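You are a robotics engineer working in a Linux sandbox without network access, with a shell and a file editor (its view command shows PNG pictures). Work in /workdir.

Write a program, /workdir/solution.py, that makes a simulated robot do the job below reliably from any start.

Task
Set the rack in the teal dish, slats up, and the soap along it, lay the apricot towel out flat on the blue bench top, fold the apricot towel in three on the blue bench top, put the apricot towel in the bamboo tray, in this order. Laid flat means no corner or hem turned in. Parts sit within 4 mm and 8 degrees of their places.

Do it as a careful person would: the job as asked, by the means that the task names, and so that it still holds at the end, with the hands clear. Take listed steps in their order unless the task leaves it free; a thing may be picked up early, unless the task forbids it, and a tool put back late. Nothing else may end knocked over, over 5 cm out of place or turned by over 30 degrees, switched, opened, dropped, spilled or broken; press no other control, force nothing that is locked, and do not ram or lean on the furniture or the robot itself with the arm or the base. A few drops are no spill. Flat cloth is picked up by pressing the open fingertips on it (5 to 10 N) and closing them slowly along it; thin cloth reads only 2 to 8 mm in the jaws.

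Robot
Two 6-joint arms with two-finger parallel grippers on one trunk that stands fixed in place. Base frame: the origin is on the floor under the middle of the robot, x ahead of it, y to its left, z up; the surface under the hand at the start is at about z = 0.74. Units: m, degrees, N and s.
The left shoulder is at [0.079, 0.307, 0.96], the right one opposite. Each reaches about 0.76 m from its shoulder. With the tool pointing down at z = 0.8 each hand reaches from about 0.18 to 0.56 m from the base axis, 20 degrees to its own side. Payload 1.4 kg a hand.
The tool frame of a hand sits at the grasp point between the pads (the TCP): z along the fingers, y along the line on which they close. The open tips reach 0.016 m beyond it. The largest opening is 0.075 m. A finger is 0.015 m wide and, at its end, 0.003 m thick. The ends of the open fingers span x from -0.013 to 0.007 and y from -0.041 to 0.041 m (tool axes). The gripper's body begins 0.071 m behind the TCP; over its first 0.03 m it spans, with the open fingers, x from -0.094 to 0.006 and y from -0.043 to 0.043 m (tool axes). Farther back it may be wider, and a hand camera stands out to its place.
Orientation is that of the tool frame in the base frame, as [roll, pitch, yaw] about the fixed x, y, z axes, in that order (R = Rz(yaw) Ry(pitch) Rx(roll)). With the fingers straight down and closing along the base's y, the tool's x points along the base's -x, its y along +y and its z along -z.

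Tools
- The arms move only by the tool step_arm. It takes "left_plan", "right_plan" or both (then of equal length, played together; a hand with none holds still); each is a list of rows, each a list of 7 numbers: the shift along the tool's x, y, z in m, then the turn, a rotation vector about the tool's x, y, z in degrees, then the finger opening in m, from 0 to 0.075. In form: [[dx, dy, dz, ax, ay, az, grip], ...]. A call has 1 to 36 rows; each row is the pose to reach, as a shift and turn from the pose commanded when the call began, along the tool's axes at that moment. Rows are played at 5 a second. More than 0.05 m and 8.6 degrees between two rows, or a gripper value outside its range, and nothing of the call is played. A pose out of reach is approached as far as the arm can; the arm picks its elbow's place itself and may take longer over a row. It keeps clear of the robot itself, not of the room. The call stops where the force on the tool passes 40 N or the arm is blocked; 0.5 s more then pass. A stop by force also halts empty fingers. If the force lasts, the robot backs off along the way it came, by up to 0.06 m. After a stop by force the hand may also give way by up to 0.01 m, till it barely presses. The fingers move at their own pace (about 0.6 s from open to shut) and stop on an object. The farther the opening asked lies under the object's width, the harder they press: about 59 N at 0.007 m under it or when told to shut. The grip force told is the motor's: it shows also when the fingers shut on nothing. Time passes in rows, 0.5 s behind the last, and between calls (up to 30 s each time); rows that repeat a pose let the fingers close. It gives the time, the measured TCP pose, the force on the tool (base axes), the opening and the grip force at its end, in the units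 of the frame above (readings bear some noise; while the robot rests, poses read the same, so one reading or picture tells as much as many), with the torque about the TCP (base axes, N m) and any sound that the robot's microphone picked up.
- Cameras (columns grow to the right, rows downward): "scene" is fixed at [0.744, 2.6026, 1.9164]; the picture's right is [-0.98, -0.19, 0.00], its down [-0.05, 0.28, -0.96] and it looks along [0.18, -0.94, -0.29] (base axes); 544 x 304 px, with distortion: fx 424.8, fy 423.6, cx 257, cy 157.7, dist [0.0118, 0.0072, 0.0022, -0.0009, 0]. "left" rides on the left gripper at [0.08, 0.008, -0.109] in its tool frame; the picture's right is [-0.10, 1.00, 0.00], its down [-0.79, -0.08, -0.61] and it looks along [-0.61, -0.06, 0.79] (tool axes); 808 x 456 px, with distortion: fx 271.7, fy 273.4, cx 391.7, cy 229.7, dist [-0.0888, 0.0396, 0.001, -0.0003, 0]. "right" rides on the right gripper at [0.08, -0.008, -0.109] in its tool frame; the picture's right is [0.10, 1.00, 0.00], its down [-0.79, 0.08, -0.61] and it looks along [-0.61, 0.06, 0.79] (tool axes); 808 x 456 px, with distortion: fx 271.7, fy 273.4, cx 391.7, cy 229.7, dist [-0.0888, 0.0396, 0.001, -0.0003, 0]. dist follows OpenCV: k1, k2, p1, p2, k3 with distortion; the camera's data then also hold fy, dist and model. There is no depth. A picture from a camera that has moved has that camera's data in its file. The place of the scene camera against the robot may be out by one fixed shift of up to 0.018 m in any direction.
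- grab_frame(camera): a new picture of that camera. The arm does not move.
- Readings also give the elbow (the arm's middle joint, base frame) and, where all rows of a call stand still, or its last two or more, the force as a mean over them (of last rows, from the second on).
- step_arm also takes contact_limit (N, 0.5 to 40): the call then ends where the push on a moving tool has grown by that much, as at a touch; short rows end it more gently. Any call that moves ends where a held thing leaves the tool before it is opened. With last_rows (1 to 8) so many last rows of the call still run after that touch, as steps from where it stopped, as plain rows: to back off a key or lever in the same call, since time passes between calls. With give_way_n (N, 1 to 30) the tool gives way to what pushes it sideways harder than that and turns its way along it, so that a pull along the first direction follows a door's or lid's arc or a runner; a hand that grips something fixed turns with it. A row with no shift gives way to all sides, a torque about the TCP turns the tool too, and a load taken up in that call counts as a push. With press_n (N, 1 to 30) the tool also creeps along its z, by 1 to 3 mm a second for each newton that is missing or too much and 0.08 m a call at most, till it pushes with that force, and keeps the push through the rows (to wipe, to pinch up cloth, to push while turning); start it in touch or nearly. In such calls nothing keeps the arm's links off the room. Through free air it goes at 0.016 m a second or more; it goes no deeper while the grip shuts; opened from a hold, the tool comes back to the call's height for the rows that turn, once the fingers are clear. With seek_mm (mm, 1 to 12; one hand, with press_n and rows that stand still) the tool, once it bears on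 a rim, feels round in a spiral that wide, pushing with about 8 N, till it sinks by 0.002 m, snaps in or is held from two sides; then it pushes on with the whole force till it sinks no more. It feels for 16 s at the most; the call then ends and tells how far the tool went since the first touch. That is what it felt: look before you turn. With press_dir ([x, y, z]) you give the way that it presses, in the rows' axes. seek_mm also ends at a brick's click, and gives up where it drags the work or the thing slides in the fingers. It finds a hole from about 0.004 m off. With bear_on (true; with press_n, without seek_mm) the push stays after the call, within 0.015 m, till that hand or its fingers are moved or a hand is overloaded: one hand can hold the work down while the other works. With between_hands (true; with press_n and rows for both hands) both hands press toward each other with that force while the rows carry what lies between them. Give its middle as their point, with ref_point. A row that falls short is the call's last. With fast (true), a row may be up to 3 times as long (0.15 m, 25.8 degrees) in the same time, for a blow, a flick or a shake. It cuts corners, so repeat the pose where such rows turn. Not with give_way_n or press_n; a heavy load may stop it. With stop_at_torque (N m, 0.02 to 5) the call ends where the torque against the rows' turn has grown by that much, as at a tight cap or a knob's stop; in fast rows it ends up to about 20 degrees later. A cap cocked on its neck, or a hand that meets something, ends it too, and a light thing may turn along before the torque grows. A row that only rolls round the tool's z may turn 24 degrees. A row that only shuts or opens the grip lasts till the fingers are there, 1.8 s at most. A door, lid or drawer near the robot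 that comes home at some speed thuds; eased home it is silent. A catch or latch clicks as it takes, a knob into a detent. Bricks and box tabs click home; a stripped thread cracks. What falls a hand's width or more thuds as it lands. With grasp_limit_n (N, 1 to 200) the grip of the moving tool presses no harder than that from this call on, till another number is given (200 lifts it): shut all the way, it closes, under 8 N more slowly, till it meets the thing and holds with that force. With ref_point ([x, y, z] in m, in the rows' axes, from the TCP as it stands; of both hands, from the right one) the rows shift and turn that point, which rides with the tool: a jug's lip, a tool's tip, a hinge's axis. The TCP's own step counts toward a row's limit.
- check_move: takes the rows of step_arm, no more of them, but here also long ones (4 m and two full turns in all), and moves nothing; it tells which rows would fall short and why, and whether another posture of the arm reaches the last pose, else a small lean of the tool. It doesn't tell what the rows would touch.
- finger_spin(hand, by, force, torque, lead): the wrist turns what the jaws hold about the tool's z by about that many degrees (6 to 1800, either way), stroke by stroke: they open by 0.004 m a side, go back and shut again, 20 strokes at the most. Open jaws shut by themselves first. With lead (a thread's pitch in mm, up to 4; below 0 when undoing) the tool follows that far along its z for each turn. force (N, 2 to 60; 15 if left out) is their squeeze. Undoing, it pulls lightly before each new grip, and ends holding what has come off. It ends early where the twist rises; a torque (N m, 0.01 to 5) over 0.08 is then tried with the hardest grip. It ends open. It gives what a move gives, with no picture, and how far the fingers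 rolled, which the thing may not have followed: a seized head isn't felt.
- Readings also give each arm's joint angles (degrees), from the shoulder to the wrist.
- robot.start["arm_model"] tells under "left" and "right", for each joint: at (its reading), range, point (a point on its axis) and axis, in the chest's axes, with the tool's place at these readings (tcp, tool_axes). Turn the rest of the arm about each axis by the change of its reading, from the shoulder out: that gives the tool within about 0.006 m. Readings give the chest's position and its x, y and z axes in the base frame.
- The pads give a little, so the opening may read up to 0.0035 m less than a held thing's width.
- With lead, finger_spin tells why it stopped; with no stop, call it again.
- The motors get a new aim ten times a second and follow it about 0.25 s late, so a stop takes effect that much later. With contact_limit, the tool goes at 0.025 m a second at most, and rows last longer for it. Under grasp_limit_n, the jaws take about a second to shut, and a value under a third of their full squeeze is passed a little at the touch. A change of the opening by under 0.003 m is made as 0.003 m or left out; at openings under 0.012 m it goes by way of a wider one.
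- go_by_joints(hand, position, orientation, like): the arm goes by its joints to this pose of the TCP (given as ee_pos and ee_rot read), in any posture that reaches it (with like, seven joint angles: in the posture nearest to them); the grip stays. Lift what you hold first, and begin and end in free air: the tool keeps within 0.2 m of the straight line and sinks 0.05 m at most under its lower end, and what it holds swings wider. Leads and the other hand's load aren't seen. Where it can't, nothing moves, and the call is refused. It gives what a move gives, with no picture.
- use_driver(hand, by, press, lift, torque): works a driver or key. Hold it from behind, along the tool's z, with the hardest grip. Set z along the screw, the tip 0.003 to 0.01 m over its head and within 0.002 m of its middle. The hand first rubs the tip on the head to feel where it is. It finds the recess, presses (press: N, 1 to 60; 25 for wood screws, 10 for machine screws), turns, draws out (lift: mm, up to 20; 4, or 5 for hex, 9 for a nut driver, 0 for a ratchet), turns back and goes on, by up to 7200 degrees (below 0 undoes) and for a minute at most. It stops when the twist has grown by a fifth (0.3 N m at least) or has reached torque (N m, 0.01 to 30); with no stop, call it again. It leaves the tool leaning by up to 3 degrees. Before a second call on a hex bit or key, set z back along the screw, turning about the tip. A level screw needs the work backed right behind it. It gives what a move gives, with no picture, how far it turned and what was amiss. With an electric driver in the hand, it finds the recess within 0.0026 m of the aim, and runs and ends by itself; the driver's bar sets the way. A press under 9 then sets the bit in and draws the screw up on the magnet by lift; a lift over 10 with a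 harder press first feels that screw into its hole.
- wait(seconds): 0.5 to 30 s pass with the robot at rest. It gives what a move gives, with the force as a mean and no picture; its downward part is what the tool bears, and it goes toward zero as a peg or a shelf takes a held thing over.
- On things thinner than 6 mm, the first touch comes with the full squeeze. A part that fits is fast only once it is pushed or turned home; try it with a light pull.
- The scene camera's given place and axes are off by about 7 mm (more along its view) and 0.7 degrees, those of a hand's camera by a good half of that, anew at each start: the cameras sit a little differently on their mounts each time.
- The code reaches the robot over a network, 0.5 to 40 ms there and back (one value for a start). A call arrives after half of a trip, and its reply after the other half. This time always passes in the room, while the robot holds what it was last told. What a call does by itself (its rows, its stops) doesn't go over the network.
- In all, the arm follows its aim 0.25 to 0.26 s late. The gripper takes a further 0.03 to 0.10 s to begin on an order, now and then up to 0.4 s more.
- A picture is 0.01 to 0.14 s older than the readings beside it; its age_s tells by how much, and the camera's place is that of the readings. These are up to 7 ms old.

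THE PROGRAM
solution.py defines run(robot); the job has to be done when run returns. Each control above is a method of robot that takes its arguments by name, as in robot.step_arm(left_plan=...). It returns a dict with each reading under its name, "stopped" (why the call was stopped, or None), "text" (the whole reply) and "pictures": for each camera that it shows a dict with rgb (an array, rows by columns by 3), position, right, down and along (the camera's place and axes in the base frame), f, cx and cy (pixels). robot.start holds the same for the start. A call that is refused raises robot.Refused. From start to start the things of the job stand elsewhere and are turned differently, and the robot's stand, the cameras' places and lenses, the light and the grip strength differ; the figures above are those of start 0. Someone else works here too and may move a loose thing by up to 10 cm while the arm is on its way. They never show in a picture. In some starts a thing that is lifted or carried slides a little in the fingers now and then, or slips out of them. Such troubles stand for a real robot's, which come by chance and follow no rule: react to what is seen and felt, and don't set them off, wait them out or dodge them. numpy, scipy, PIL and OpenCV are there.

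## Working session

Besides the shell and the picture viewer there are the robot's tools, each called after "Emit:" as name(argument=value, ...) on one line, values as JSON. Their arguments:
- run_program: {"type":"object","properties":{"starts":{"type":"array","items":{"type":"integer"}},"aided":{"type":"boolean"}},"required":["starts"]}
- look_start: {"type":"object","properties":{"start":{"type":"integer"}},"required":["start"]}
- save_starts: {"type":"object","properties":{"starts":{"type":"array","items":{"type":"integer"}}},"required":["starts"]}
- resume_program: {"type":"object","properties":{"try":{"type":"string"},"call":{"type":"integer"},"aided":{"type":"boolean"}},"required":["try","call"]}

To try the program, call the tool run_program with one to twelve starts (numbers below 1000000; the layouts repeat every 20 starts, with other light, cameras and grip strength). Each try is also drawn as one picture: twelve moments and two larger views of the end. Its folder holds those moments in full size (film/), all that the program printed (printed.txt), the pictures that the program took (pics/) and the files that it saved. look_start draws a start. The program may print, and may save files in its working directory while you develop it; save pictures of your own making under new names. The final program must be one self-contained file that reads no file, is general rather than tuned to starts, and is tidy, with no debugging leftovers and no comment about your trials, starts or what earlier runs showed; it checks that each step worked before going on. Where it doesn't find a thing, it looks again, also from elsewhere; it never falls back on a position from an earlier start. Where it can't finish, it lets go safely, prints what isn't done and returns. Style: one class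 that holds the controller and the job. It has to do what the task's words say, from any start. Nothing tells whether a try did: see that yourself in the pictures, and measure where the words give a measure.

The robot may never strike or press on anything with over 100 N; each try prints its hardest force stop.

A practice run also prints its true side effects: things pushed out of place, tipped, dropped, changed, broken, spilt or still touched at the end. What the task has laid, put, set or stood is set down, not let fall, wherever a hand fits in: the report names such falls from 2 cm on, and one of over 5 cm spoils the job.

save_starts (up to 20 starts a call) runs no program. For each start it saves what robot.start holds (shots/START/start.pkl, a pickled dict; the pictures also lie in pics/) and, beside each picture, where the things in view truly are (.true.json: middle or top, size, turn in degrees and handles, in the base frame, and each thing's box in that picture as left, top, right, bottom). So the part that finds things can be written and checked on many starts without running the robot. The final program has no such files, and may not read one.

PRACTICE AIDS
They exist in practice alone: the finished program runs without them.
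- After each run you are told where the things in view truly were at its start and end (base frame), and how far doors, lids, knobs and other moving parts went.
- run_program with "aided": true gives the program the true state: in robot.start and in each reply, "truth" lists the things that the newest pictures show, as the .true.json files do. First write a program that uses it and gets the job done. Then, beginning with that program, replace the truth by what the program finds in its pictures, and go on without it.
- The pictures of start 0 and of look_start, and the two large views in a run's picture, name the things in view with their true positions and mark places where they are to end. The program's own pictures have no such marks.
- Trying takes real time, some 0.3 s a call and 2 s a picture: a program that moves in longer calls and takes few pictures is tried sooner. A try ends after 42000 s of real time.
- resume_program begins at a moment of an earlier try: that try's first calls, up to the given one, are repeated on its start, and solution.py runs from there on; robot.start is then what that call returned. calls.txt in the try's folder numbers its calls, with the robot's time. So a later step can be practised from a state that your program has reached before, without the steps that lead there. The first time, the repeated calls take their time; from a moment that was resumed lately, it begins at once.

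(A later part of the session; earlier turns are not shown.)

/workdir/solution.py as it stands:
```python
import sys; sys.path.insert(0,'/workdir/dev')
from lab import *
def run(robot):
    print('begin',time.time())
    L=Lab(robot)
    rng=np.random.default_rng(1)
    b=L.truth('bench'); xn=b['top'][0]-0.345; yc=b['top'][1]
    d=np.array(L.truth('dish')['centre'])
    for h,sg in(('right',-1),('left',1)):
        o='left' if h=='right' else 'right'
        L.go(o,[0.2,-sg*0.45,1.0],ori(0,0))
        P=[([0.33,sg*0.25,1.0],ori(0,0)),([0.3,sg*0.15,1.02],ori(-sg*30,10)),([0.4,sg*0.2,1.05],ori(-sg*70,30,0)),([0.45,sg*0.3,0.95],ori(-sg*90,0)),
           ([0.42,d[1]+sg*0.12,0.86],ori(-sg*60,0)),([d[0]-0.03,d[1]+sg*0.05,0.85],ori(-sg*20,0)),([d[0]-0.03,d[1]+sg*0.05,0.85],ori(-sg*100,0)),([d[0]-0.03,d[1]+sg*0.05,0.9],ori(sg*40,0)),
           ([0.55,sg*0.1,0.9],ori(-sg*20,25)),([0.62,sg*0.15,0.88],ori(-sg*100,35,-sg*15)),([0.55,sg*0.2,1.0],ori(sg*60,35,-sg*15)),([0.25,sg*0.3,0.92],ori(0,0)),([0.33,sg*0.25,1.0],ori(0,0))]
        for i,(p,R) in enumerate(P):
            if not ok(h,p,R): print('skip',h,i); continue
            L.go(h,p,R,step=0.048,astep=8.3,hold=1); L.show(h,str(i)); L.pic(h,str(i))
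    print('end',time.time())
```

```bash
        a, b = local[edges[:, 0]], local[edges[:, 1]]
        normal = a[:, [1, 2, 0]] * b[:, [2, 0, 1]] - a[:, [2, 0, 1]] * b[:, [1, 2, 0]]
        return ((normal * (rays * view.scale + view.shift)).sum(1) * view.picture["f"]
                / (np.hypot(normal[:, 0], normal[:, 1]) + 1e-12))

    def fit(self, view, name, rays, start, spread, gates=(60, 30, 15, 8, 5, 3, 3)):
        """Fit a thing's pose to its outline; spread: how far (mm, degrees) it may move along and about its axes."""
        spread = np.asarray(spread, float)
        free, change = np.flatnonzero(spread), np.zeros(6)

        def pose(c):
            return start[0] + start[1] @ c[:3] / 1000, start[1] @ turn(c[3:])

        information = np.diag(spread[free] ** -2.0)
        for gate in gates:
            paired = self.pair(view, name, pose(change), rays, gate)
            error = self.misfit(view, name, pose(change), *paired)
            slope = np.stack([(self.misfit(view, name, pose(change + 0.05 * np.eye(6)[i]), *paired) - error) / 0.05
                              for i in free], 1)
            weighted = slope.T / (4.0 + (6.0 * error / gate) ** 2)
            information = weighted @ slope + np.diag(spread[free] ** -2.0)
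            change[free] -= np.linalg.solve(information, weighted @ error + change[free] / spread[free] ** 2)
        doubt = np.zeros(6)
        doubt[free] = np.sqrt(np.diag(np.linalg.inv(information)))
        return SimpleNamespace(pose=pose(change), rays=rays, doubt=doubt,
                               agreeing=len(self.pair(view, name, pose(change), rays, 3.0)[0]))

    def patches(self, view, name):
        """The patches of a thing's colour that lie over the bench: (mask, middle, length, width)."""
        mask = cv2.morphologyEx(view.mask[name].astype(np.uint8), cv2.MORPH_OPEN, np.ones((2, 2), np.uint8))
        joined = cv2.morphologyEx(mask, cv2.MORPH_CLOSE, np.ones((7, 7), np.uint8)) if name == "rack" else mask
        _, labels, stats, middles = cv2.connectedComponentsWithStats(joined)
        found = []
        for i in 1 + np.argsort(-stats[1:, 4])[:10]:
            if stats[i, 4] < 120 or not self.over_bench(self.cast(view, middles[i:i + 1], 0.02), 0.01)[0]:
                continue
            region = ((labels == i) & (mask > 0)).astype(np.uint8)
            ground = self.cast(view, cv2.convexHull(cv2.findNonZero(region))[:, 0], 0.7 * SIZE[name][2])
            middle, sides, _ = cv2.minAreaRect(ground[:, :2].astype(np.float32))
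            found.append((region, np.array(middle), max(sides), min(sides)))
        return found

    def search(self, view, name):
        """Find a thing that stands on the bench, wherever it is in the picture."""
        length, width, _ = SIZE[name]
        best = None
        for region, middle, long_side, short_side in self.patches(view, name):
            if not (0.7 * length < long_side < 1.15 * length + 0.04 and 0.5 * width < short_side < 1.15 * width + 0.04):
                continue
            rays = self.outline(view, name, region, view.mask["bench"])
            if len(rays) < 20:
                continue
            for yaw in (0, 45, 90, 135):
                match = self.fit(view, name, rays, (at(middle, 0.0), rot(2, yaw)), [60, 60, 6, 0, 0, 40])
                sure = match.doubt[:2].max() < 3 and match.doubt[5] < 3
                if sure and match.agreeing > max(0.8 * len(rays), best.agreeing if best else 0):
                    best = match
        return best

    def track(self, view, name, pose, spread, beside=None, margin=14):
        """Find a thing near where it is expected, also if only part of it shows."""
        hull = cv2.convexHull(self.project(view, SHAPE[name] @ pose[1].T + pose[0]).clip(-2000, 3000).astype(np.int32))
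        near = cv2.fillConvexPoly(np.zeros(view.dark.shape, np.uint8), hull, 1)
        near = cv2.dilate(near, np.ones((2 * margin + 1,) * 2, np.uint8))
        region = cv2.morphologyEx(view.mask[name].astype(np.uint8) & near, cv2.MORPH_OPEN, np.ones((2, 2), np.uint8))
        if region.sum() < 100:
            return None
        rays = self.outline(view, name, region, view.mask["bench"] if beside is None else beside)
        if len(rays) < 15:
            return None
        match = self.fit(view, name, rays, pose, spread, (margin + 4, margin, 8, 5, 3, 3))
        return match if match.agreeing > max(14, 0.6 * len(rays)) else None

    def place_bench(self, view, rays):
        """A first guess of the bench's place, from its outline."""
        def score(x, y):
            pose = self.thing("bench", (x, y, 0.0))
            error = self.misfit(view, "bench", pose, *self.pair(view, "bench", pose, rays, 30))
            return (1 - (error / 30) ** 2).sum()

        guesses = [(x, y) for x in range(440, 801, 30) for y in range(-150, 401, 30)]
        self.state[SLOT["bench"]] = (*max(guesses, key=lambda guess: score(*guess)), 0.0)
        self.found.add("bench")

    def adjust(self, view, seen, tips, gates):
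        """One Kalman update of the arm model and the things' places; seen: {name: (rays, guessed place)}.

        Each picture has its own joint play, and each thing may have jumped since the last one.
        """
        loose = [name for name in seen if name != "bench"]
        jump = {name: slice(51 + 3 * i, 54 + 3 * i) for i, name in enumerate(loose)}
        prior = np.r_[self.state, np.zeros(6 + 3 * len(loose))]
        z = np.r_[self.state, view.play, np.zeros(3 * len(loose))]
        for name in loose:
            z[jump[name]] = seen[name][1] - self.state[SLOT[name]]
        jump_spread = {name: np.array([100.0, 100.0, 60.0]) for name in loose}
        known = np.linalg.inv(self.covariance)
        arm = SLOT[view.hand]

        def pose(v, name):
            return self.thing(name, v[SLOT[name]] + (v[jump[name]] if name in jump else 0.0))

        def errors(v, pairs):
            self.aim(view, v[arm], v[45:51])
            parts = [self.misfit(view, name, pose(v, name), *pairs[name]) for name in seen]
            for ray, point in tips:
                local = (view.tool[0] + view.tool[1] @ point - view.place) @ view.axes
                parts.append((local / local[2] - ray * view.scale - view.shift)[:2] * view.picture["f"])
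            return np.concatenate(parts)

        for count, gate in enumerate(gates):
            self.aim(view, z[arm], z[45:51])
            pairs = {name: self.pair(view, name, pose(z, name), seen[name][0], gate) for name in seen}
            error = errors(z, pairs)
            slope = np.zeros((len(error), len(z)))
            for i in np.r_[(arm, *(SLOT[name] for name in seen))]:
                slope[:, i] = (errors(z + 0.02 * (np.arange(len(z)) == i), pairs) - error) / 0.02
            slope[:, 45:51] = slope[:, arm][:, :6]
            for name in loose:
                slope[:, jump[name]] = slope[:, SLOT[name]]
            weight = 1 / (max(3.0, gate / 1.5) ** 2 * (1 + (2.5 * error / gate) ** 2))
            weight[len(error) - 2 * len(tips):] = 1.0
            belief = block_diag(known, np.diag(np.concatenate([JOINT_PLAY, *jump_spread.values()]) ** -2.0))
            covariance = np.linalg.inv(belief + (slope.T * weight) @ slope)
            z = z - covariance @ (belief @ (z - prior) + (slope.T * weight) @ error)
            if count == len(gates) - 3:
                for name in loose:
                    doubt = covariance[jump[name], jump[name]] + np.eye(3)
                    if name in self.found and z[jump[name]] @ np.linalg.solve(doubt, z[jump[name]]) < 12:
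                        jump_spread[name] = np.array([0.6, 0.6, 0.5])
        merge = np.eye(45, len(z))
        for name in loose:
            merge[SLOT[name], jump[name]] = np.eye(3)
        view.play = z[45:51]
        self.aim(view, z[arm], view.play)
        return merge @ z, merge @ covariance @ merge.T

    def look(self, hand):
        """Take a picture, refine the model with it and note which things it shows."""
        picture = self.robot.grab_frame(camera=hand)["pictures"][hand]
        shift, axes = self.mount[hand]
        tool_axes = self.picture_axes(picture) @ axes.T
        view = SimpleNamespace(hand=hand, picture=picture, play=np.zeros(6),
                               q=self.inverse(hand, picture["position"] - tool_axes @ shift, tool_axes)[0])
        self.aim(view, self.state[SLOT[hand]], view.play)
        self.sort_colours(view)
        bench = cv2.morphologyEx(view.mask["bench"].astype(np.uint8), cv2.MORPH_OPEN, np.ones((3, 3), np.uint8))
        _, labels, stats, _ = cv2.connectedComponentsWithStats(bench)
        bench = ((stats[:, 4] > 1500)[labels] & (labels > 0)).astype(np.uint8)
        rays = self.outline(view, "bench", bench, ~(view.mask["towel"] | view.mask["wood"]))
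        if "bench" not in self.found:
            self.place_bench(view, rays)
        seen, tips = {"bench": (rays, None)}, self.fingertips(view)
        rough = np.trace(self.covariance[SLOT[hand], SLOT[hand]][:6, :6]) > 8
        self.adjust(view, seen, tips, (45, 30, 20, 12, 8, 5) if rough else (9, 5))
        for name in sorted(self.on_bench):
            match = None
            if name in self.found:
                match = self.track(view, name, self.thing(name), [12, 12, 2, 0, 0, 6])
            if match is None or match.agreeing < 0.8 * len(match.rays):
                match = self.search(view, name) or match
            if match:
                yaw, before = heading(match.pose[1][:, 0]), self.state[SLOT[name]][2]
                seen[name] = (match.rays, np.r_[match.pose[0][:2] * 1000, before + wrap(yaw - before, 180)])
        self.state, self.covariance = self.adjust(view, seen, tips, (8, 5, 4, 3, 3))
        self.play[hand] = view.play
        self.found |= set(seen)
        view.seen = set(seen)
        return view

E
cat > part3_parts.py <<'E'
    # ------------------------------------------------------------------ survey

    def survey(self):
        """Look over the bench from several postures, until the arms are modelled and all things found."""
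        for round_ in range(3):
            shift = np.array([0.04, 0.0, -0.02]) * round_
            for x, y, z, yaw, tilt in ((0.32, 0.22, 0.99, -10, 0), (0.42, 0.27, 0.97, -75, 0), (0.36, 0.16, 0.9, 20, 0)):
                self.follow({hand: [(np.array([x, 0.04 + y * SIDE[hand], z]) + shift, facing(yaw * SIDE[hand], tilt), OPEN)]
                             for hand in HANDS})
                for hand in HANDS:
                    self.look(hand)
            if self.on_bench <= self.found:
                return
        raise RuntimeError("not found: " + ", ".join(sorted(self.on_bench - self.found)))

E
cat > part9_tail.py <<'E'

def run(robot):
    BenchJob(robot).run()
E
cat > build.sh <<'E'
#!/bin/bash
# build.sh [harness main file]  -> ../solution.py ; always writes core.py
cd /workdir/dev
cat part[0-9]*.py > core.py
if [ -n "$1" ]; then cat core.py harness.py $1 > ../solution.py; else cp core.py ../solution.py; fi
python3 -c "import ast;ast.parse(open('/workdir/solution.py').read())"
E
chmod +x build.sh; cat part[0-9]*.py > core.py
cat > replay0.py <<'E'
# run the vision on the recorded calibration pictures
import sys,glob,pickle,time,numpy as np
from core import *
np.set_printoptions(precision=1,suppress=True,linewidth=200)
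class Fake:
    def grab_frame(s,camera): return {'pictures':{camera:s.d['pic']}}
for s in map(int,sys.argv[1:]):
    r=Fake(); r.start=pickle.load(open(f'/workdir/shots/{s}/start.pkl','rb')); J=BenchJob(r); th={}
    D=[pickle.load(open(f,'rb')) for f in sorted(glob.glob(f'/workdir/runs/004_start{s}/p*.pkl'))]
    for d in D:
        for t in d['truth']: th[t['name']]=t
    g=lambda n:[*np.array(th[n]['centre'][:2])*1e3,th[n]['yaw']]
    T=dict(bench=[*np.array(th['blue bench top']['top'][:2])*1e3,0],dish=g('teal soap dish'),soap=g('lavender guest soap'),rack=g('slatted soap rack'),tray=[*np.array(th['guest tray']['top'][:2])*1e3,th['guest tray']['yaw']+90])
    R=[d for d in D if d['cam']=='right'];L=[d for d in D if d['cam']=='left']
    for i,d in enumerate([x for p in zip(L,R) for x in p]):
        r.d=d; J.reading.update(d); t=time.time(); v=J.look(d['cam']); t=time.time()-t
        e={k:J.state[SLOT[k]]-T[k] for k in T if k in J.found}
        if i in(0,1,3,5,7,11,15,23): print(i,d['cam'][0],'%.2fs'%t,len(J.fingertips(v)),''.join(sorted(k[0] for k in v.seen)).ljust(5),*[k[0]+str(np.r_[a[:2],wrap(a[2],180)]) for k,a in e.items()])
    for h in HANDS: print('   ',h,J.state[SLOT[h]])
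E
python3 replay0.py 3 9 11 12
```

```text
0 l 0.38s 1 bdst  b[-5.7 -1.7  0.1] d[-1.6 -6.2  0.2] s[-1. -7. -0.] t[-2.  -7.   0.6]
1 r 0.27s 1 bdrst b[-5.2 -0.6 -0. ] d[-1.9 -2.3  0.1] s[-0.9 -3.7 -0.1] r[-1.4 -0.6 -0.4] t[-0.8  6.8  0.4]
3 r 0.18s 2 bdrst b[-7.  -2.2 -0.2] d[-3.8 -1.6 -0. ] s[-2.5 -2.4 -0.3] r[-3.  -0.2 -0.4] t[-2.9  2.1 -0.5]
5 r 0.18s 2 bdrst b[-7.4 -3.  -0.2] d[-3.9 -1.9 -0.1] s[-3.2 -1.7 -0.3] r[-3.8 -1.5 -0.5] t[-2.9  2.3 -0.4]
7 r 0.15s 1 bdrs  b[-8.1 -3.6 -0.2] d[-4.3 -1.8 -0.1] s[-4.3 -1.  -0.2] r[-4.6 -1.5 -0.5] t[-3.5 -0.5  0.4]
11 r 0.21s 0 bdrst b[-8.8 -4.8 -0.2] d[-4.6 -1.7  0. ] s[-4.  -0.7 -0.5] r[-5.1 -1.  -0.2] t[-3.5 -0.2  0.2]
15 r 0.17s 1 bdrs  b[-8.6 -5.2 -0.3] d[-4.6 -2.   0.1] s[-3.7 -1.4 -0.7] r[-4.8 -1.8 -0.5] t[-3.  -2.2  0.3]
23 r 0.17s 0 bdrs  b[-7.6 -4.9 -0.3] d[-5.4 -2.2 -0. ] s[-4.4 -1.4 -0.5] r[-5.4 -0.8  0. ] t[-3.5 -3.6  0.2]
    left [-0.2  0.3 -0.1  0.6 -1.5 -2.8  1.7  4.7 -0.1 -0.2 -0.2 -0.   0.3  0.4  1.2]
    right [-0.5  0.2  0.1  1.5 -0.2 -0.5 -3.5 -3.9 -1.3 -0.1  0.2 -0.  -0.2 -0.2  1. ]
0 l 0.35s 1 bdst  b[-14.9   0.1  -0.1] d[-11.5  -5.7  -0.3] s[-11.3  -3.2  -0.5] t[-33.2  -0.5   0.2]
1 r 0.23s 1 bdrst b[-5.1  2.2  0.1] d[-2.3  1.6 -0.2] s[14.5 12.  14.7] r[-0.9  1.8  0.5] t[-5.   5.8 17.2]
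3 r 0.20s 2 bdrst b[-0.   0.6  0.4] d[ 2.3 -1.   0.1] s[1.9 0.  0.1] r[ 4.5 -0.3  0.6] t[-3.3 -0.9  0.6]
5 r 0.19s 2 bdrst b[-1.9  0.3  0.5] d[ 2.8 -1.7  0.2] s[ 1.7  1.  -0.2] r[ 3.6 -1.   0.6] t[-4.3  1.2  1. ]
7 r 0.17s 1 bdrs  b[-5.4  4.2  0.7] d[-0.2  0.7  0.5] s[-1.8  2.9  0.1] r[2.2 0.9 0.9] t[-7.3  4.2  1.3]
11 r 0.19s 0 bdrst b[-6.8  5.9  0.8] d[-1.9  3.1  0.4] s[-3.4  3.   0.3] r[1.2 2.8 1.3] t[-9.6 19.3  1.5]
15 r 0.17s 1 bdrs  b[-6.3  6.5  0.8] d[-1.5  3.1  0.3] s[-2.7  3.8  0.3] r[0.9 3.5 1.3] t[-10.5   3.6   1.2]
23 r 0.19s 0 bdrst b[-5.5 10.7  1. ] d[-0.9  4.3  0.7] s[-2.8  4.5  0.6] r[1.8 5.  1.4] t[-5.9 17.8 -0.7]
    left [-1.6  0.5 -0.   2.  -0.7  1.6  0.4 -4.2  1.5  0.2 -0.   0.2  0.1  2.1  0.5]
    right [ 0.5 -0.8  1.1 -2.1 -0.8  0.3  2.9  0.5 -4.1  0.1  0.1 -0.   0.6 -1.5  1.6]
0 l 0.35s 1 bdrst b[-6.3 16.3 -0.1] d[-5.6 -4.5 -0.9] s[-18.    3.1   3.5] r[-4.6 -4.9 -1. ] t[-42.4   7.8   1.1]
1 r 0.19s 0 bdrs  b[-6.7 10.  -0.1] d[-4.  14.9 -0.8] s[-2.9 21.8  0.2] r[-5.   9.8  0.2] t[-44.9   3.    0.9]
3 r 0.18s 0 bdrst b[-8.6  4.  -0.1] d[-6.3 -1.2 -1.1] s[-6.1  1.3 -0.4] r[-7.3 -3.1  0.7] t[-6.2 30.5  0.5]
5 r 0.15s 2 bdr   b[-10.6   1.6   0.3] d[-6.4  2.6  0.1] s[-7.2  2.6  0.6] r[-3.9 -0.7  1.2] t[-10.9  28.8   0.9]
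7 r 0.15s 0 bdr   b[-14.4   2.7   0.6] d[-9.5  5.7  0.4] s[-10.7   4.9   0.9] r[-6.5  2.6  1.4] t[-17.   29.7   1.2]
11 r 0.18s 0 bdrs  b[-14.6   3.1   0.8] d[-8.3  4.   0.3] s[-9.7  5.   1.2] r[-4.9  3.2  0.5] t[-18.6  28.7   1.4]
15 r 0.16s 2 bdt   b[-13.9   3.4   0.8] d[-7.4  2.   0.2] s[-8.7  2.9  1.1] r[-4.6  1.9  0.9] t[-18.4  12.6   2.8]
23 r 0.19s 1 bdrst b[-13.4   5.4   1. ] d[-8.4  2.9  0.7] s[-10.2   3.1   1.4] r[-4.7  3.3  0.9] t[-18.3  11.2   2. ]
    left [-1.5  1.  -1.   3.5 -1.4  1.5 -2.6 -2.6  5.   0.1 -0.1 -0.2  0.9  0.3  1.1]
    right [ 1.8 -0.7  1.  -1.4  2.  -1.  -5.4 -0.5 -0.3 -0.3 -0.2 -0.4  0.8 -1.4  0.5]
0 l 0.36s 2 bdrst b[7.7 3.6 0. ] d[26.1 -9.3  0.1] s[ 31.8 -17.3  29.5] r[-303.  146.   63.] t[12.6 -1.4  0.1]
1 r 0.26s 1 bdrst b[-0.4  5.5 -0.2] d[ 5.   7.7 -0.3] s[14.8 -6.8 -1.9] r[ 5.3  5.6 -0.5] t[21.4 38.6  0.5]
3 r 0.21s 2 bdrst b[-0.9 -2.7 -0.2] d[ 3.5 -0.3  0.1] s[ 5.  -0.5 -0.3] r[ 4.4 -0.5 -0.5] t[ 3.9 11.6  0.5]
5 r 0.20s 2 bdrst b[ 0.  -3.  -0.2] d[ 4.1 -1.2  0.3] s[ 5.5 -0.6 -0.5] r[ 4.1 -1.3 -0.5] t[ 4.6 10.6  0.4]
7 r 0.17s 1 bdrs  b[ 2.5 -6.6 -0.5] d[ 5.6 -4.1  0. ] s[ 7.9 -3.3 -0.8] r[ 5.  -3.4 -0.9] t[9.1 7.4 0.1]
11 r 0.20s 0 bdrst b[  8.7 -18.6  -1.3] d[ 10.6 -10.9  -1.3] s[14.  -9.5 -1.6] r[  8.3 -10.8  -1.6] t[20.9  0.7 -1.7]
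15 r 0.17s 1 bdrs  b[  6.5 -17.3  -1.2] d[ 7.4 -8.8 -0.9] s[11.1 -7.6 -1.4] r[ 5.9 -7.6 -1.5] t[ 18.3 -16.4  -1.4]
23 r 0.18s 1 bdrs  b[  7.8 -18.2  -1.5] d[ 7.1 -9.8 -1.5] s[11.4 -8.3 -1.8] r[ 4.1 -8.5 -2. ] t[ 20.3 -13.5  -1.3]
    left [ 1.4 -0.  -1.2 -2.2 -1.1 -2.4  2.1  2.3 -0.7 -0.6  0.6 -0.6 -1.4 -0.   0.2]
    right [-1.9  0.6 -0.8  1.2  1.  -0.6  1.5 -0.7 -0.   0.1 -0.  -0.  -0.4 -0.2 -0.6]
```

```bash
cd /workdir; ls; ls dev; wc -l dev/*.py; cat dev/build.sh; cat dev/part0_head.py dev/part1_motion.py
```

```text
dev
pics
runs
shots
solution.py
start0
__pycache__
build.sh
common.py
core.py
kin.py
lab.py
part0_head.py
part1_motion.py
part2_vision.py
part3_parts.py
part9_tail.py
replay0.py
sheet.py
study.py
study2.py
study3.py
   40 dev/common.py
  651 dev/core.py
   39 dev/kin.py
   66 dev/lab.py
  128 dev/part0_head.py
  144 dev/part1_motion.py
  361 dev/part2_vision.py
   15 dev/part3_parts.py
    3 dev/part9_tail.py
   19 dev/replay0.py
   11 dev/sheet.py
  109 dev/study.py
   60 dev/study2.py
   42 dev/study3.py
 1688 total
#!/bin/bash
# build.sh [harness main file]  -> ../solution.py ; always writes core.py
cd /workdir/dev
cat part[0-9]*.py > core.py
if [ -n "$1" ]; then cat core.py harness.py $1 > ../solution.py; else cp core.py ../solution.py; fi
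python3 -c "import ast;ast.parse(open('/workdir/solution.py').read())"
"""Soap dish and guest towel job for a robot with two soft arms and hand cameras.

The arms' readings are some degrees and millimetres off, so every picture is also used to
refine a model of each arm and its camera against the bench's edges and the things on it.
All poses in the job are true poses in the base frame; the model turns them into readings.
"""
from types import SimpleNamespace

import cv2
import numpy as np
from scipy.linalg import block_diag
from scipy.spatial.transform import Rotation

HANDS = ("left", "right")
SIDE = {"left": 1, "right": -1}
OTHER = {"left": "right", "right": "left"}

# The robot (m, degrees).
SHOULDER = {hand: np.array([0.06, 0.3 * SIDE[hand], 0.96]) for hand in HANDS}
UPPER_ARM, FOREARM, WRIST_DROP, SHOULDER_OUT = 0.264, (0.245, 0.06), 0.074, 0.02
WRIST_TO_TCP = np.array([-0.044, 0.0, -0.1663])
JOINT_LOW = np.array([-148.0, -88.0, 2.0, -88.0, 2.0, -118.0])
JOINT_HIGH = np.array([173.0, 118.0, 175.0, 88.0, 178.0, 118.0])
FULL_STRETCH = 0.512
DOWN = np.diag([-1.0, 1.0, -1.0])
TIP = np.array([-0.002, 0.0, 0.016])  # middle of the fingertips in the tool frame
OPEN = 0.075

# The things: length, width, height (m).
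TOP = 0.74
SIZE = {"bench": (0.69, 1.186, 0.036), "dish": (0.103, 0.063, 0.016), "rack": (0.09, 0.05, 0.022),
        "soap": (0.07, 0.044, 0.024), "tray": (0.329, 0.209, 0.02)}
DISH_FLOOR = 0.003

# What is estimated: for each arm six joint offsets (degrees), the camera's shift (mm) and turn
# (degrees) on its mount, its lens scale (%) and centre (px); for each thing x, y (mm) and turn.
SLOT = {"left": slice(0, 15), "right": slice(15, 30), "bench": slice(30, 33), "dish": slice(33, 36),
        "tray": slice(36, 39), "rack": slice(39, 42), "soap": slice(42, 45)}
ARM_SPREAD = [0.9, 0.9, 0.9, 2.4, 1.5, 1.3, 2.8, 2.8, 2.8, 0.3, 0.3, 0.3, 1.2, 2.0, 2.0]
JOINT_PLAY = np.array([0.15, 0.15, 0.15, 0.35, 0.4, 0.35])


def rot(axis, degrees):
    """Rotation matrix about the base's x (0), y (1) or z (2)."""
    c, s = np.cos(np.radians(degrees)), np.sin(np.radians(degrees))
    i, j = (axis + 1) % 3, (axis + 2) % 3
    m = np.eye(3)
    m[i, i], m[i, j], m[j, i], m[j, j] = c, -s, s, c
    return m


def turn(vector):
    """Rotation matrix of a rotation vector in degrees."""
    return cv2.Rodrigues(np.radians(np.asarray(vector, float)))[0]


def turn_of(matrix):
    """Rotation vector in degrees of a rotation matrix."""
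    return Rotation.from_matrix(matrix).as_rotvec(degrees=True)


def unit(v):
    return np.asarray(v, float) / (np.linalg.norm(v) + 1e-12)


def heading(v):
    return float(np.degrees(np.arctan2(v[1], v[0])))


def wrap(degrees, period=360.0):
    return (degrees + period / 2) % period - period / 2


def at(point, height):
    """The point's x and y at a height over the bench top."""
    return np.array([point[0], point[1], TOP + height])


def facing(yaw, tilt=0.0, toward=None):
    """Tool orientation: camera looking along yaw, fingers leaning by tilt toward a heading."""
    toward = yaw if toward is None else toward
    return rot(2, toward) @ rot(1, -tilt) @ rot(2, yaw - toward) @ DOWN


def rounded(length, width, radius, z):
    """Points round a rectangle with rounded corners."""
    a = np.radians(np.arange(4)[:, None] * 90 + np.arange(0, 91, 30))
    x = np.array([[1], [-1], [-1], [1]]) * (length / 2 - radius) + radius * np.cos(a)
    y = np.array([[1], [1], [-1], [-1]]) * (width / 2 - radius) + radius * np.sin(a)
    return np.c_[x.ravel(), y.ravel(), np.full(x.size, z)]


def block(length, width, low, high):
    return np.array([[i * length / 2, j * width / 2, z] for i in (-1, 1) for j in (-1, 1) for z in (low, high)])


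# Points that span each thing's outline, from the middle of its underside (the bench: of its top).
SHAPE = {
    "bench": block(*SIZE["bench"][:2], -SIZE["bench"][2], 0.0),
    "dish": np.vstack([rounded(0.103, 0.063, 0.008, 0.015), rounded(0.099, 0.059, 0.008, 0.001)]),
    "rack": np.vstack([block(0.09, 0.05, 0.017, 0.022), block(0.075, 0.047, 0.0, 0.017)]),
    "soap": np.vstack([rounded(0.07 - 2 * k, 0.044 - 2 * k, 0.007 - k, z) for k, dz in
                       ((0.0, 0.007), (0.001, 0.0035), (0.0035, 0.001), (0.0065, 0.0)) for z in (dz, 0.024 - dz)]),
    "tray": np.vstack([rounded(0.329, 0.209, 0.012, 0.02), rounded(0.321, 0.201, 0.012, 0.0)]),
}


class BenchJob:
    """The controller, the vision and the job."""

    def __init__(self, robot):
        self.robot = robot
        self.reading = dict(robot.start)
        self.grip = {hand: OPEN for hand in HANDS}
        self.mount = {}
        for hand in HANDS:
            picture = robot.start["pictures"][hand]
            place, axes = self.read_pose(hand)
            self.mount[hand] = (axes.T @ (picture["position"] - place), axes.T @ self.picture_axes(picture))
        self.state = np.zeros(45)
        self.covariance = np.diag(np.r_[ARM_SPREAD, ARM_SPREAD, [100.0, 100.0, 0.3], [300.0, 300.0, 90.0] * 4] ** 2)
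        self.play = {hand: np.zeros(6) for hand in HANDS}
        self.bench_colour = {}
        self.found = set()
        self.on_bench = {"dish", "tray", "rack", "soap"}
        self.holding = {hand: None for hand in HANDS}
        self.done = []

    # ------------------------------------------------------------------ kinematics

    @staticmethod
    def forward(hand, q):
        """TCP pose at six joint angles."""
        axes = rot(2, -SIDE[hand] * q[0])
        place = SHOULDER[hand] + axes[:, 0] * SHOULDER_OUT
        for angle, link in ((q[1], (0, 0, UPPER_ARM)), (q[2] - 90, (FOREARM[0], 0, FOREARM[1])),
                            (q[3] - 90, (0, 0, -WRIST_DROP))):
            axes = axes @ rot(1, angle)
            place = place + axes @ link
        axes = axes @ rot(0, SIDE[hand] * (q[4] - 90)) @ rot(2, SIDE[hand] * q[5])
        return place + axes @ WRIST_TO_TCP, axes @ DOWN

    @staticmethod
    def inverse(hand, place, axes):
        """Joint angles for a TCP pose, and how far the arm is stretched for it."""
        wrist = place - axes @ DOWN @ WRIST_TO_TCP - SHOULDER[hand]
        swing = heading(wrist)
        local = rot(2, -swing) @ axes @ DOWN
        pitch = np.arctan2(local[0, 2], local[2, 2])
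        out = np.hypot(*wrist[:2]) - SHOULDER_OUT + WRIST_DROP * np.sin(pitch)
        up = wrist[2] + WRIST_DROP * np.cos(pitch)
        stretch, forearm = np.hypot(out, up), np.hypot(*FOREARM)
        bend = np.arccos(np.clip((stretch ** 2 - UPPER_ARM ** 2 - forearm ** 2) / (2 * UPPER_ARM * forearm), -1, 1))
        q2 = np.arctan2(out, up) - np.arctan2(forearm * np.sin(bend), UPPER_ARM + forearm * np.cos(bend))
        q3 = bend + np.arctan2(FOREARM[1], FOREARM[0])
        q5 = np.pi / 2 - SIDE[hand] * np.arcsin(np.clip(local[1, 2], -1, 1))
        q6 = SIDE[hand] * np.arctan2(local[1, 0], local[1, 1])
        return np.r_[-SIDE[hand] * swing, np.degrees([q2, q3, pitch - q2 - q3 + np.pi, q5, q6])], stretch

    def slack(self, hand, place, axes):
        """How much room the arm has left at a pose, in degrees or mm; below 0 it is out of reach."""
        q, stretch = self.inverse(hand, place, axes)
        q = q - self.offsets(hand)
        return min((q - JOINT_LOW).min(), (JOINT_HIGH - q).min(), (FULL_STRETCH - stretch) * 1000)

    def offsets(self, hand):
        return self.state[SLOT[hand]][:6] + self.play[hand]

    def read_pose(self, hand):
        axes = Rotation.from_euler("xyz", self.reading[hand + "_ee_rot"], degrees=True).as_matrix()
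        return np.array(self.reading[hand + "_ee_pos"], float), axes

    def pose(self, hand):
        """Where the TCP truly is."""
        return self.forward(hand, self.inverse(hand, *self.read_pose(hand))[0] + self.offsets(hand))

    def tip(self, hand):
        place, axes = self.pose(hand)
        return place + axes @ TIP

    def width(self, hand):
        return self.reading[hand + "_gripper_width"]

    # ------------------------------------------------------------------ motion

    def step(self, **arguments):
        reply = self.robot.step_arm(**arguments)
        self.reading.update(reply)
        return reply["stopped"]

    def between(self, hand, start, end, count):
        """Poses from start to end: in a straight line where the arm can follow that, else by its joints."""
        parts = np.arange(1, count + 1) / count
        line = [start[0] + (end[0] - start[0]) * t for t in parts]
        change = turn_of(end[1] @ start[1].T)
        q0, q1 = self.inverse(hand, *start)[0], self.inverse(hand, *end)[0]
        by_joints = [self.forward(hand, q0 + (q1 - q0) * t) for t in parts]
        least = min(0.0, self.slack(hand, *start), self.slack(hand, *end)) - 1.0
        for way in ([(p, turn(change * t) @ start[1]) for p, t in zip(line, parts)],
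                    [(p, pose[1]) for p, pose in zip(line, by_joints)]):
            if all(self.slack(hand, *pose) >= least for pose in way):
                return way
        return by_joints

    def follow(self, ways, pace=0.045, hold=1, **options):
        """Move hands together through equally many (place, axes, opening) each; None keeps a value."""
        last = {hand: self.pose(hand) for hand in ways}
        rows = {hand: [] for hand in ways}
        for goals in zip(*ways.values()):
            ends = {hand: (last[hand][0] if g[0] is None else np.asarray(g[0], float),
                           last[hand][1] if g[1] is None else g[1]) for hand, g in zip(ways, goals)}
            count = 1
            while True:
                legs = {hand: [last[hand]] + self.between(hand, last[hand], ends[hand], count) for hand in ways}
                excess = max(max(np.linalg.norm(b[0] - a[0]) / pace, np.linalg.norm(turn_of(b[1] @ a[1].T)) / 8.0)
                             for leg in legs.values() for a, b in zip(leg, leg[1:]))
                if excess <= 1.0 or count > 100:
                    break
                count = max(count + 1, int(np.ceil(count * excess)))
            for hand, goal in zip(ways, goals):
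                opening = self.grip[hand] if goal[2] is None else goal[2]
                rows[hand] += [(*pose, opening) for pose in legs[hand][1:]]
                self.grip[hand] = opening
            last = ends
        origin = {hand: self.read_pose(hand) for hand in ways}
        for hand in ways:
            rows[hand] = [(*self.forward(hand, self.inverse(hand, p, r)[0] - self.offsets(hand)), opening)
                          for p, r, opening in rows[hand] + rows[hand][-1:] * hold]
        for first in range(0, len(next(iter(rows.values()))), 36):
            plans = {}
            for hand in ways:
                (p0, r0), part = origin[hand], rows[hand][first:first + 36]
                plans[hand + "_plan"] = [[float(v) for v in (*(r0.T @ (p - p0)), *turn_of(r0.T @ r), opening)]
                                         for p, r, opening in part]
                origin[hand] = part[-1][:2]
            stopped = self.step(**plans, **options)
            if stopped:
                return stopped
        return None

    def move(self, hand, place=None, axes=None, opening=None, **options):
        return self.follow({hand: [(place, axes, opening)]}, **options)

    def settle(self, goals, within=0.001, tries=4):
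        """Work the hands up to their (place, axes) against the joints' friction."""
        for _ in range(tries):
            off = [hand for hand, (place, axes) in goals.items()
                   if np.linalg.norm(self.pose(hand)[0] - place) > within
                   or np.linalg.norm(turn_of(axes @ self.pose(hand)[1].T)) > 1000 * within + 0.5]
            if not off:
                return
            self.follow({hand: [(*goals[hand], None)] for hand in off}, hold=0)

    def set_grip(self, hands, opening, rows=2, **options):
        for hand in hands:
            self.grip[hand] = opening
        return self.step(**{hand + "_plan": [[0.0] * 6 + [float(opening)]] * rows for hand in hands}, **options)

    def rise(self, hands, height):
        """Lift hands straight up until their tips are at least that high over the bench."""
        ways = {}
        for hand in hands:
            lack = TOP + height - self.tip(hand)[2]
            if lack > 0.005:
                ways[hand] = [(self.pose(hand)[0] + [0, 0, lack], None, None)]
        if ways:
            self.follow(ways, hold=0)

    @staticmethod
    def rest_pose(hand):
        return np.array([0.27, 0.4 * SIDE[hand], 0.98]), facing(0.0)
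```

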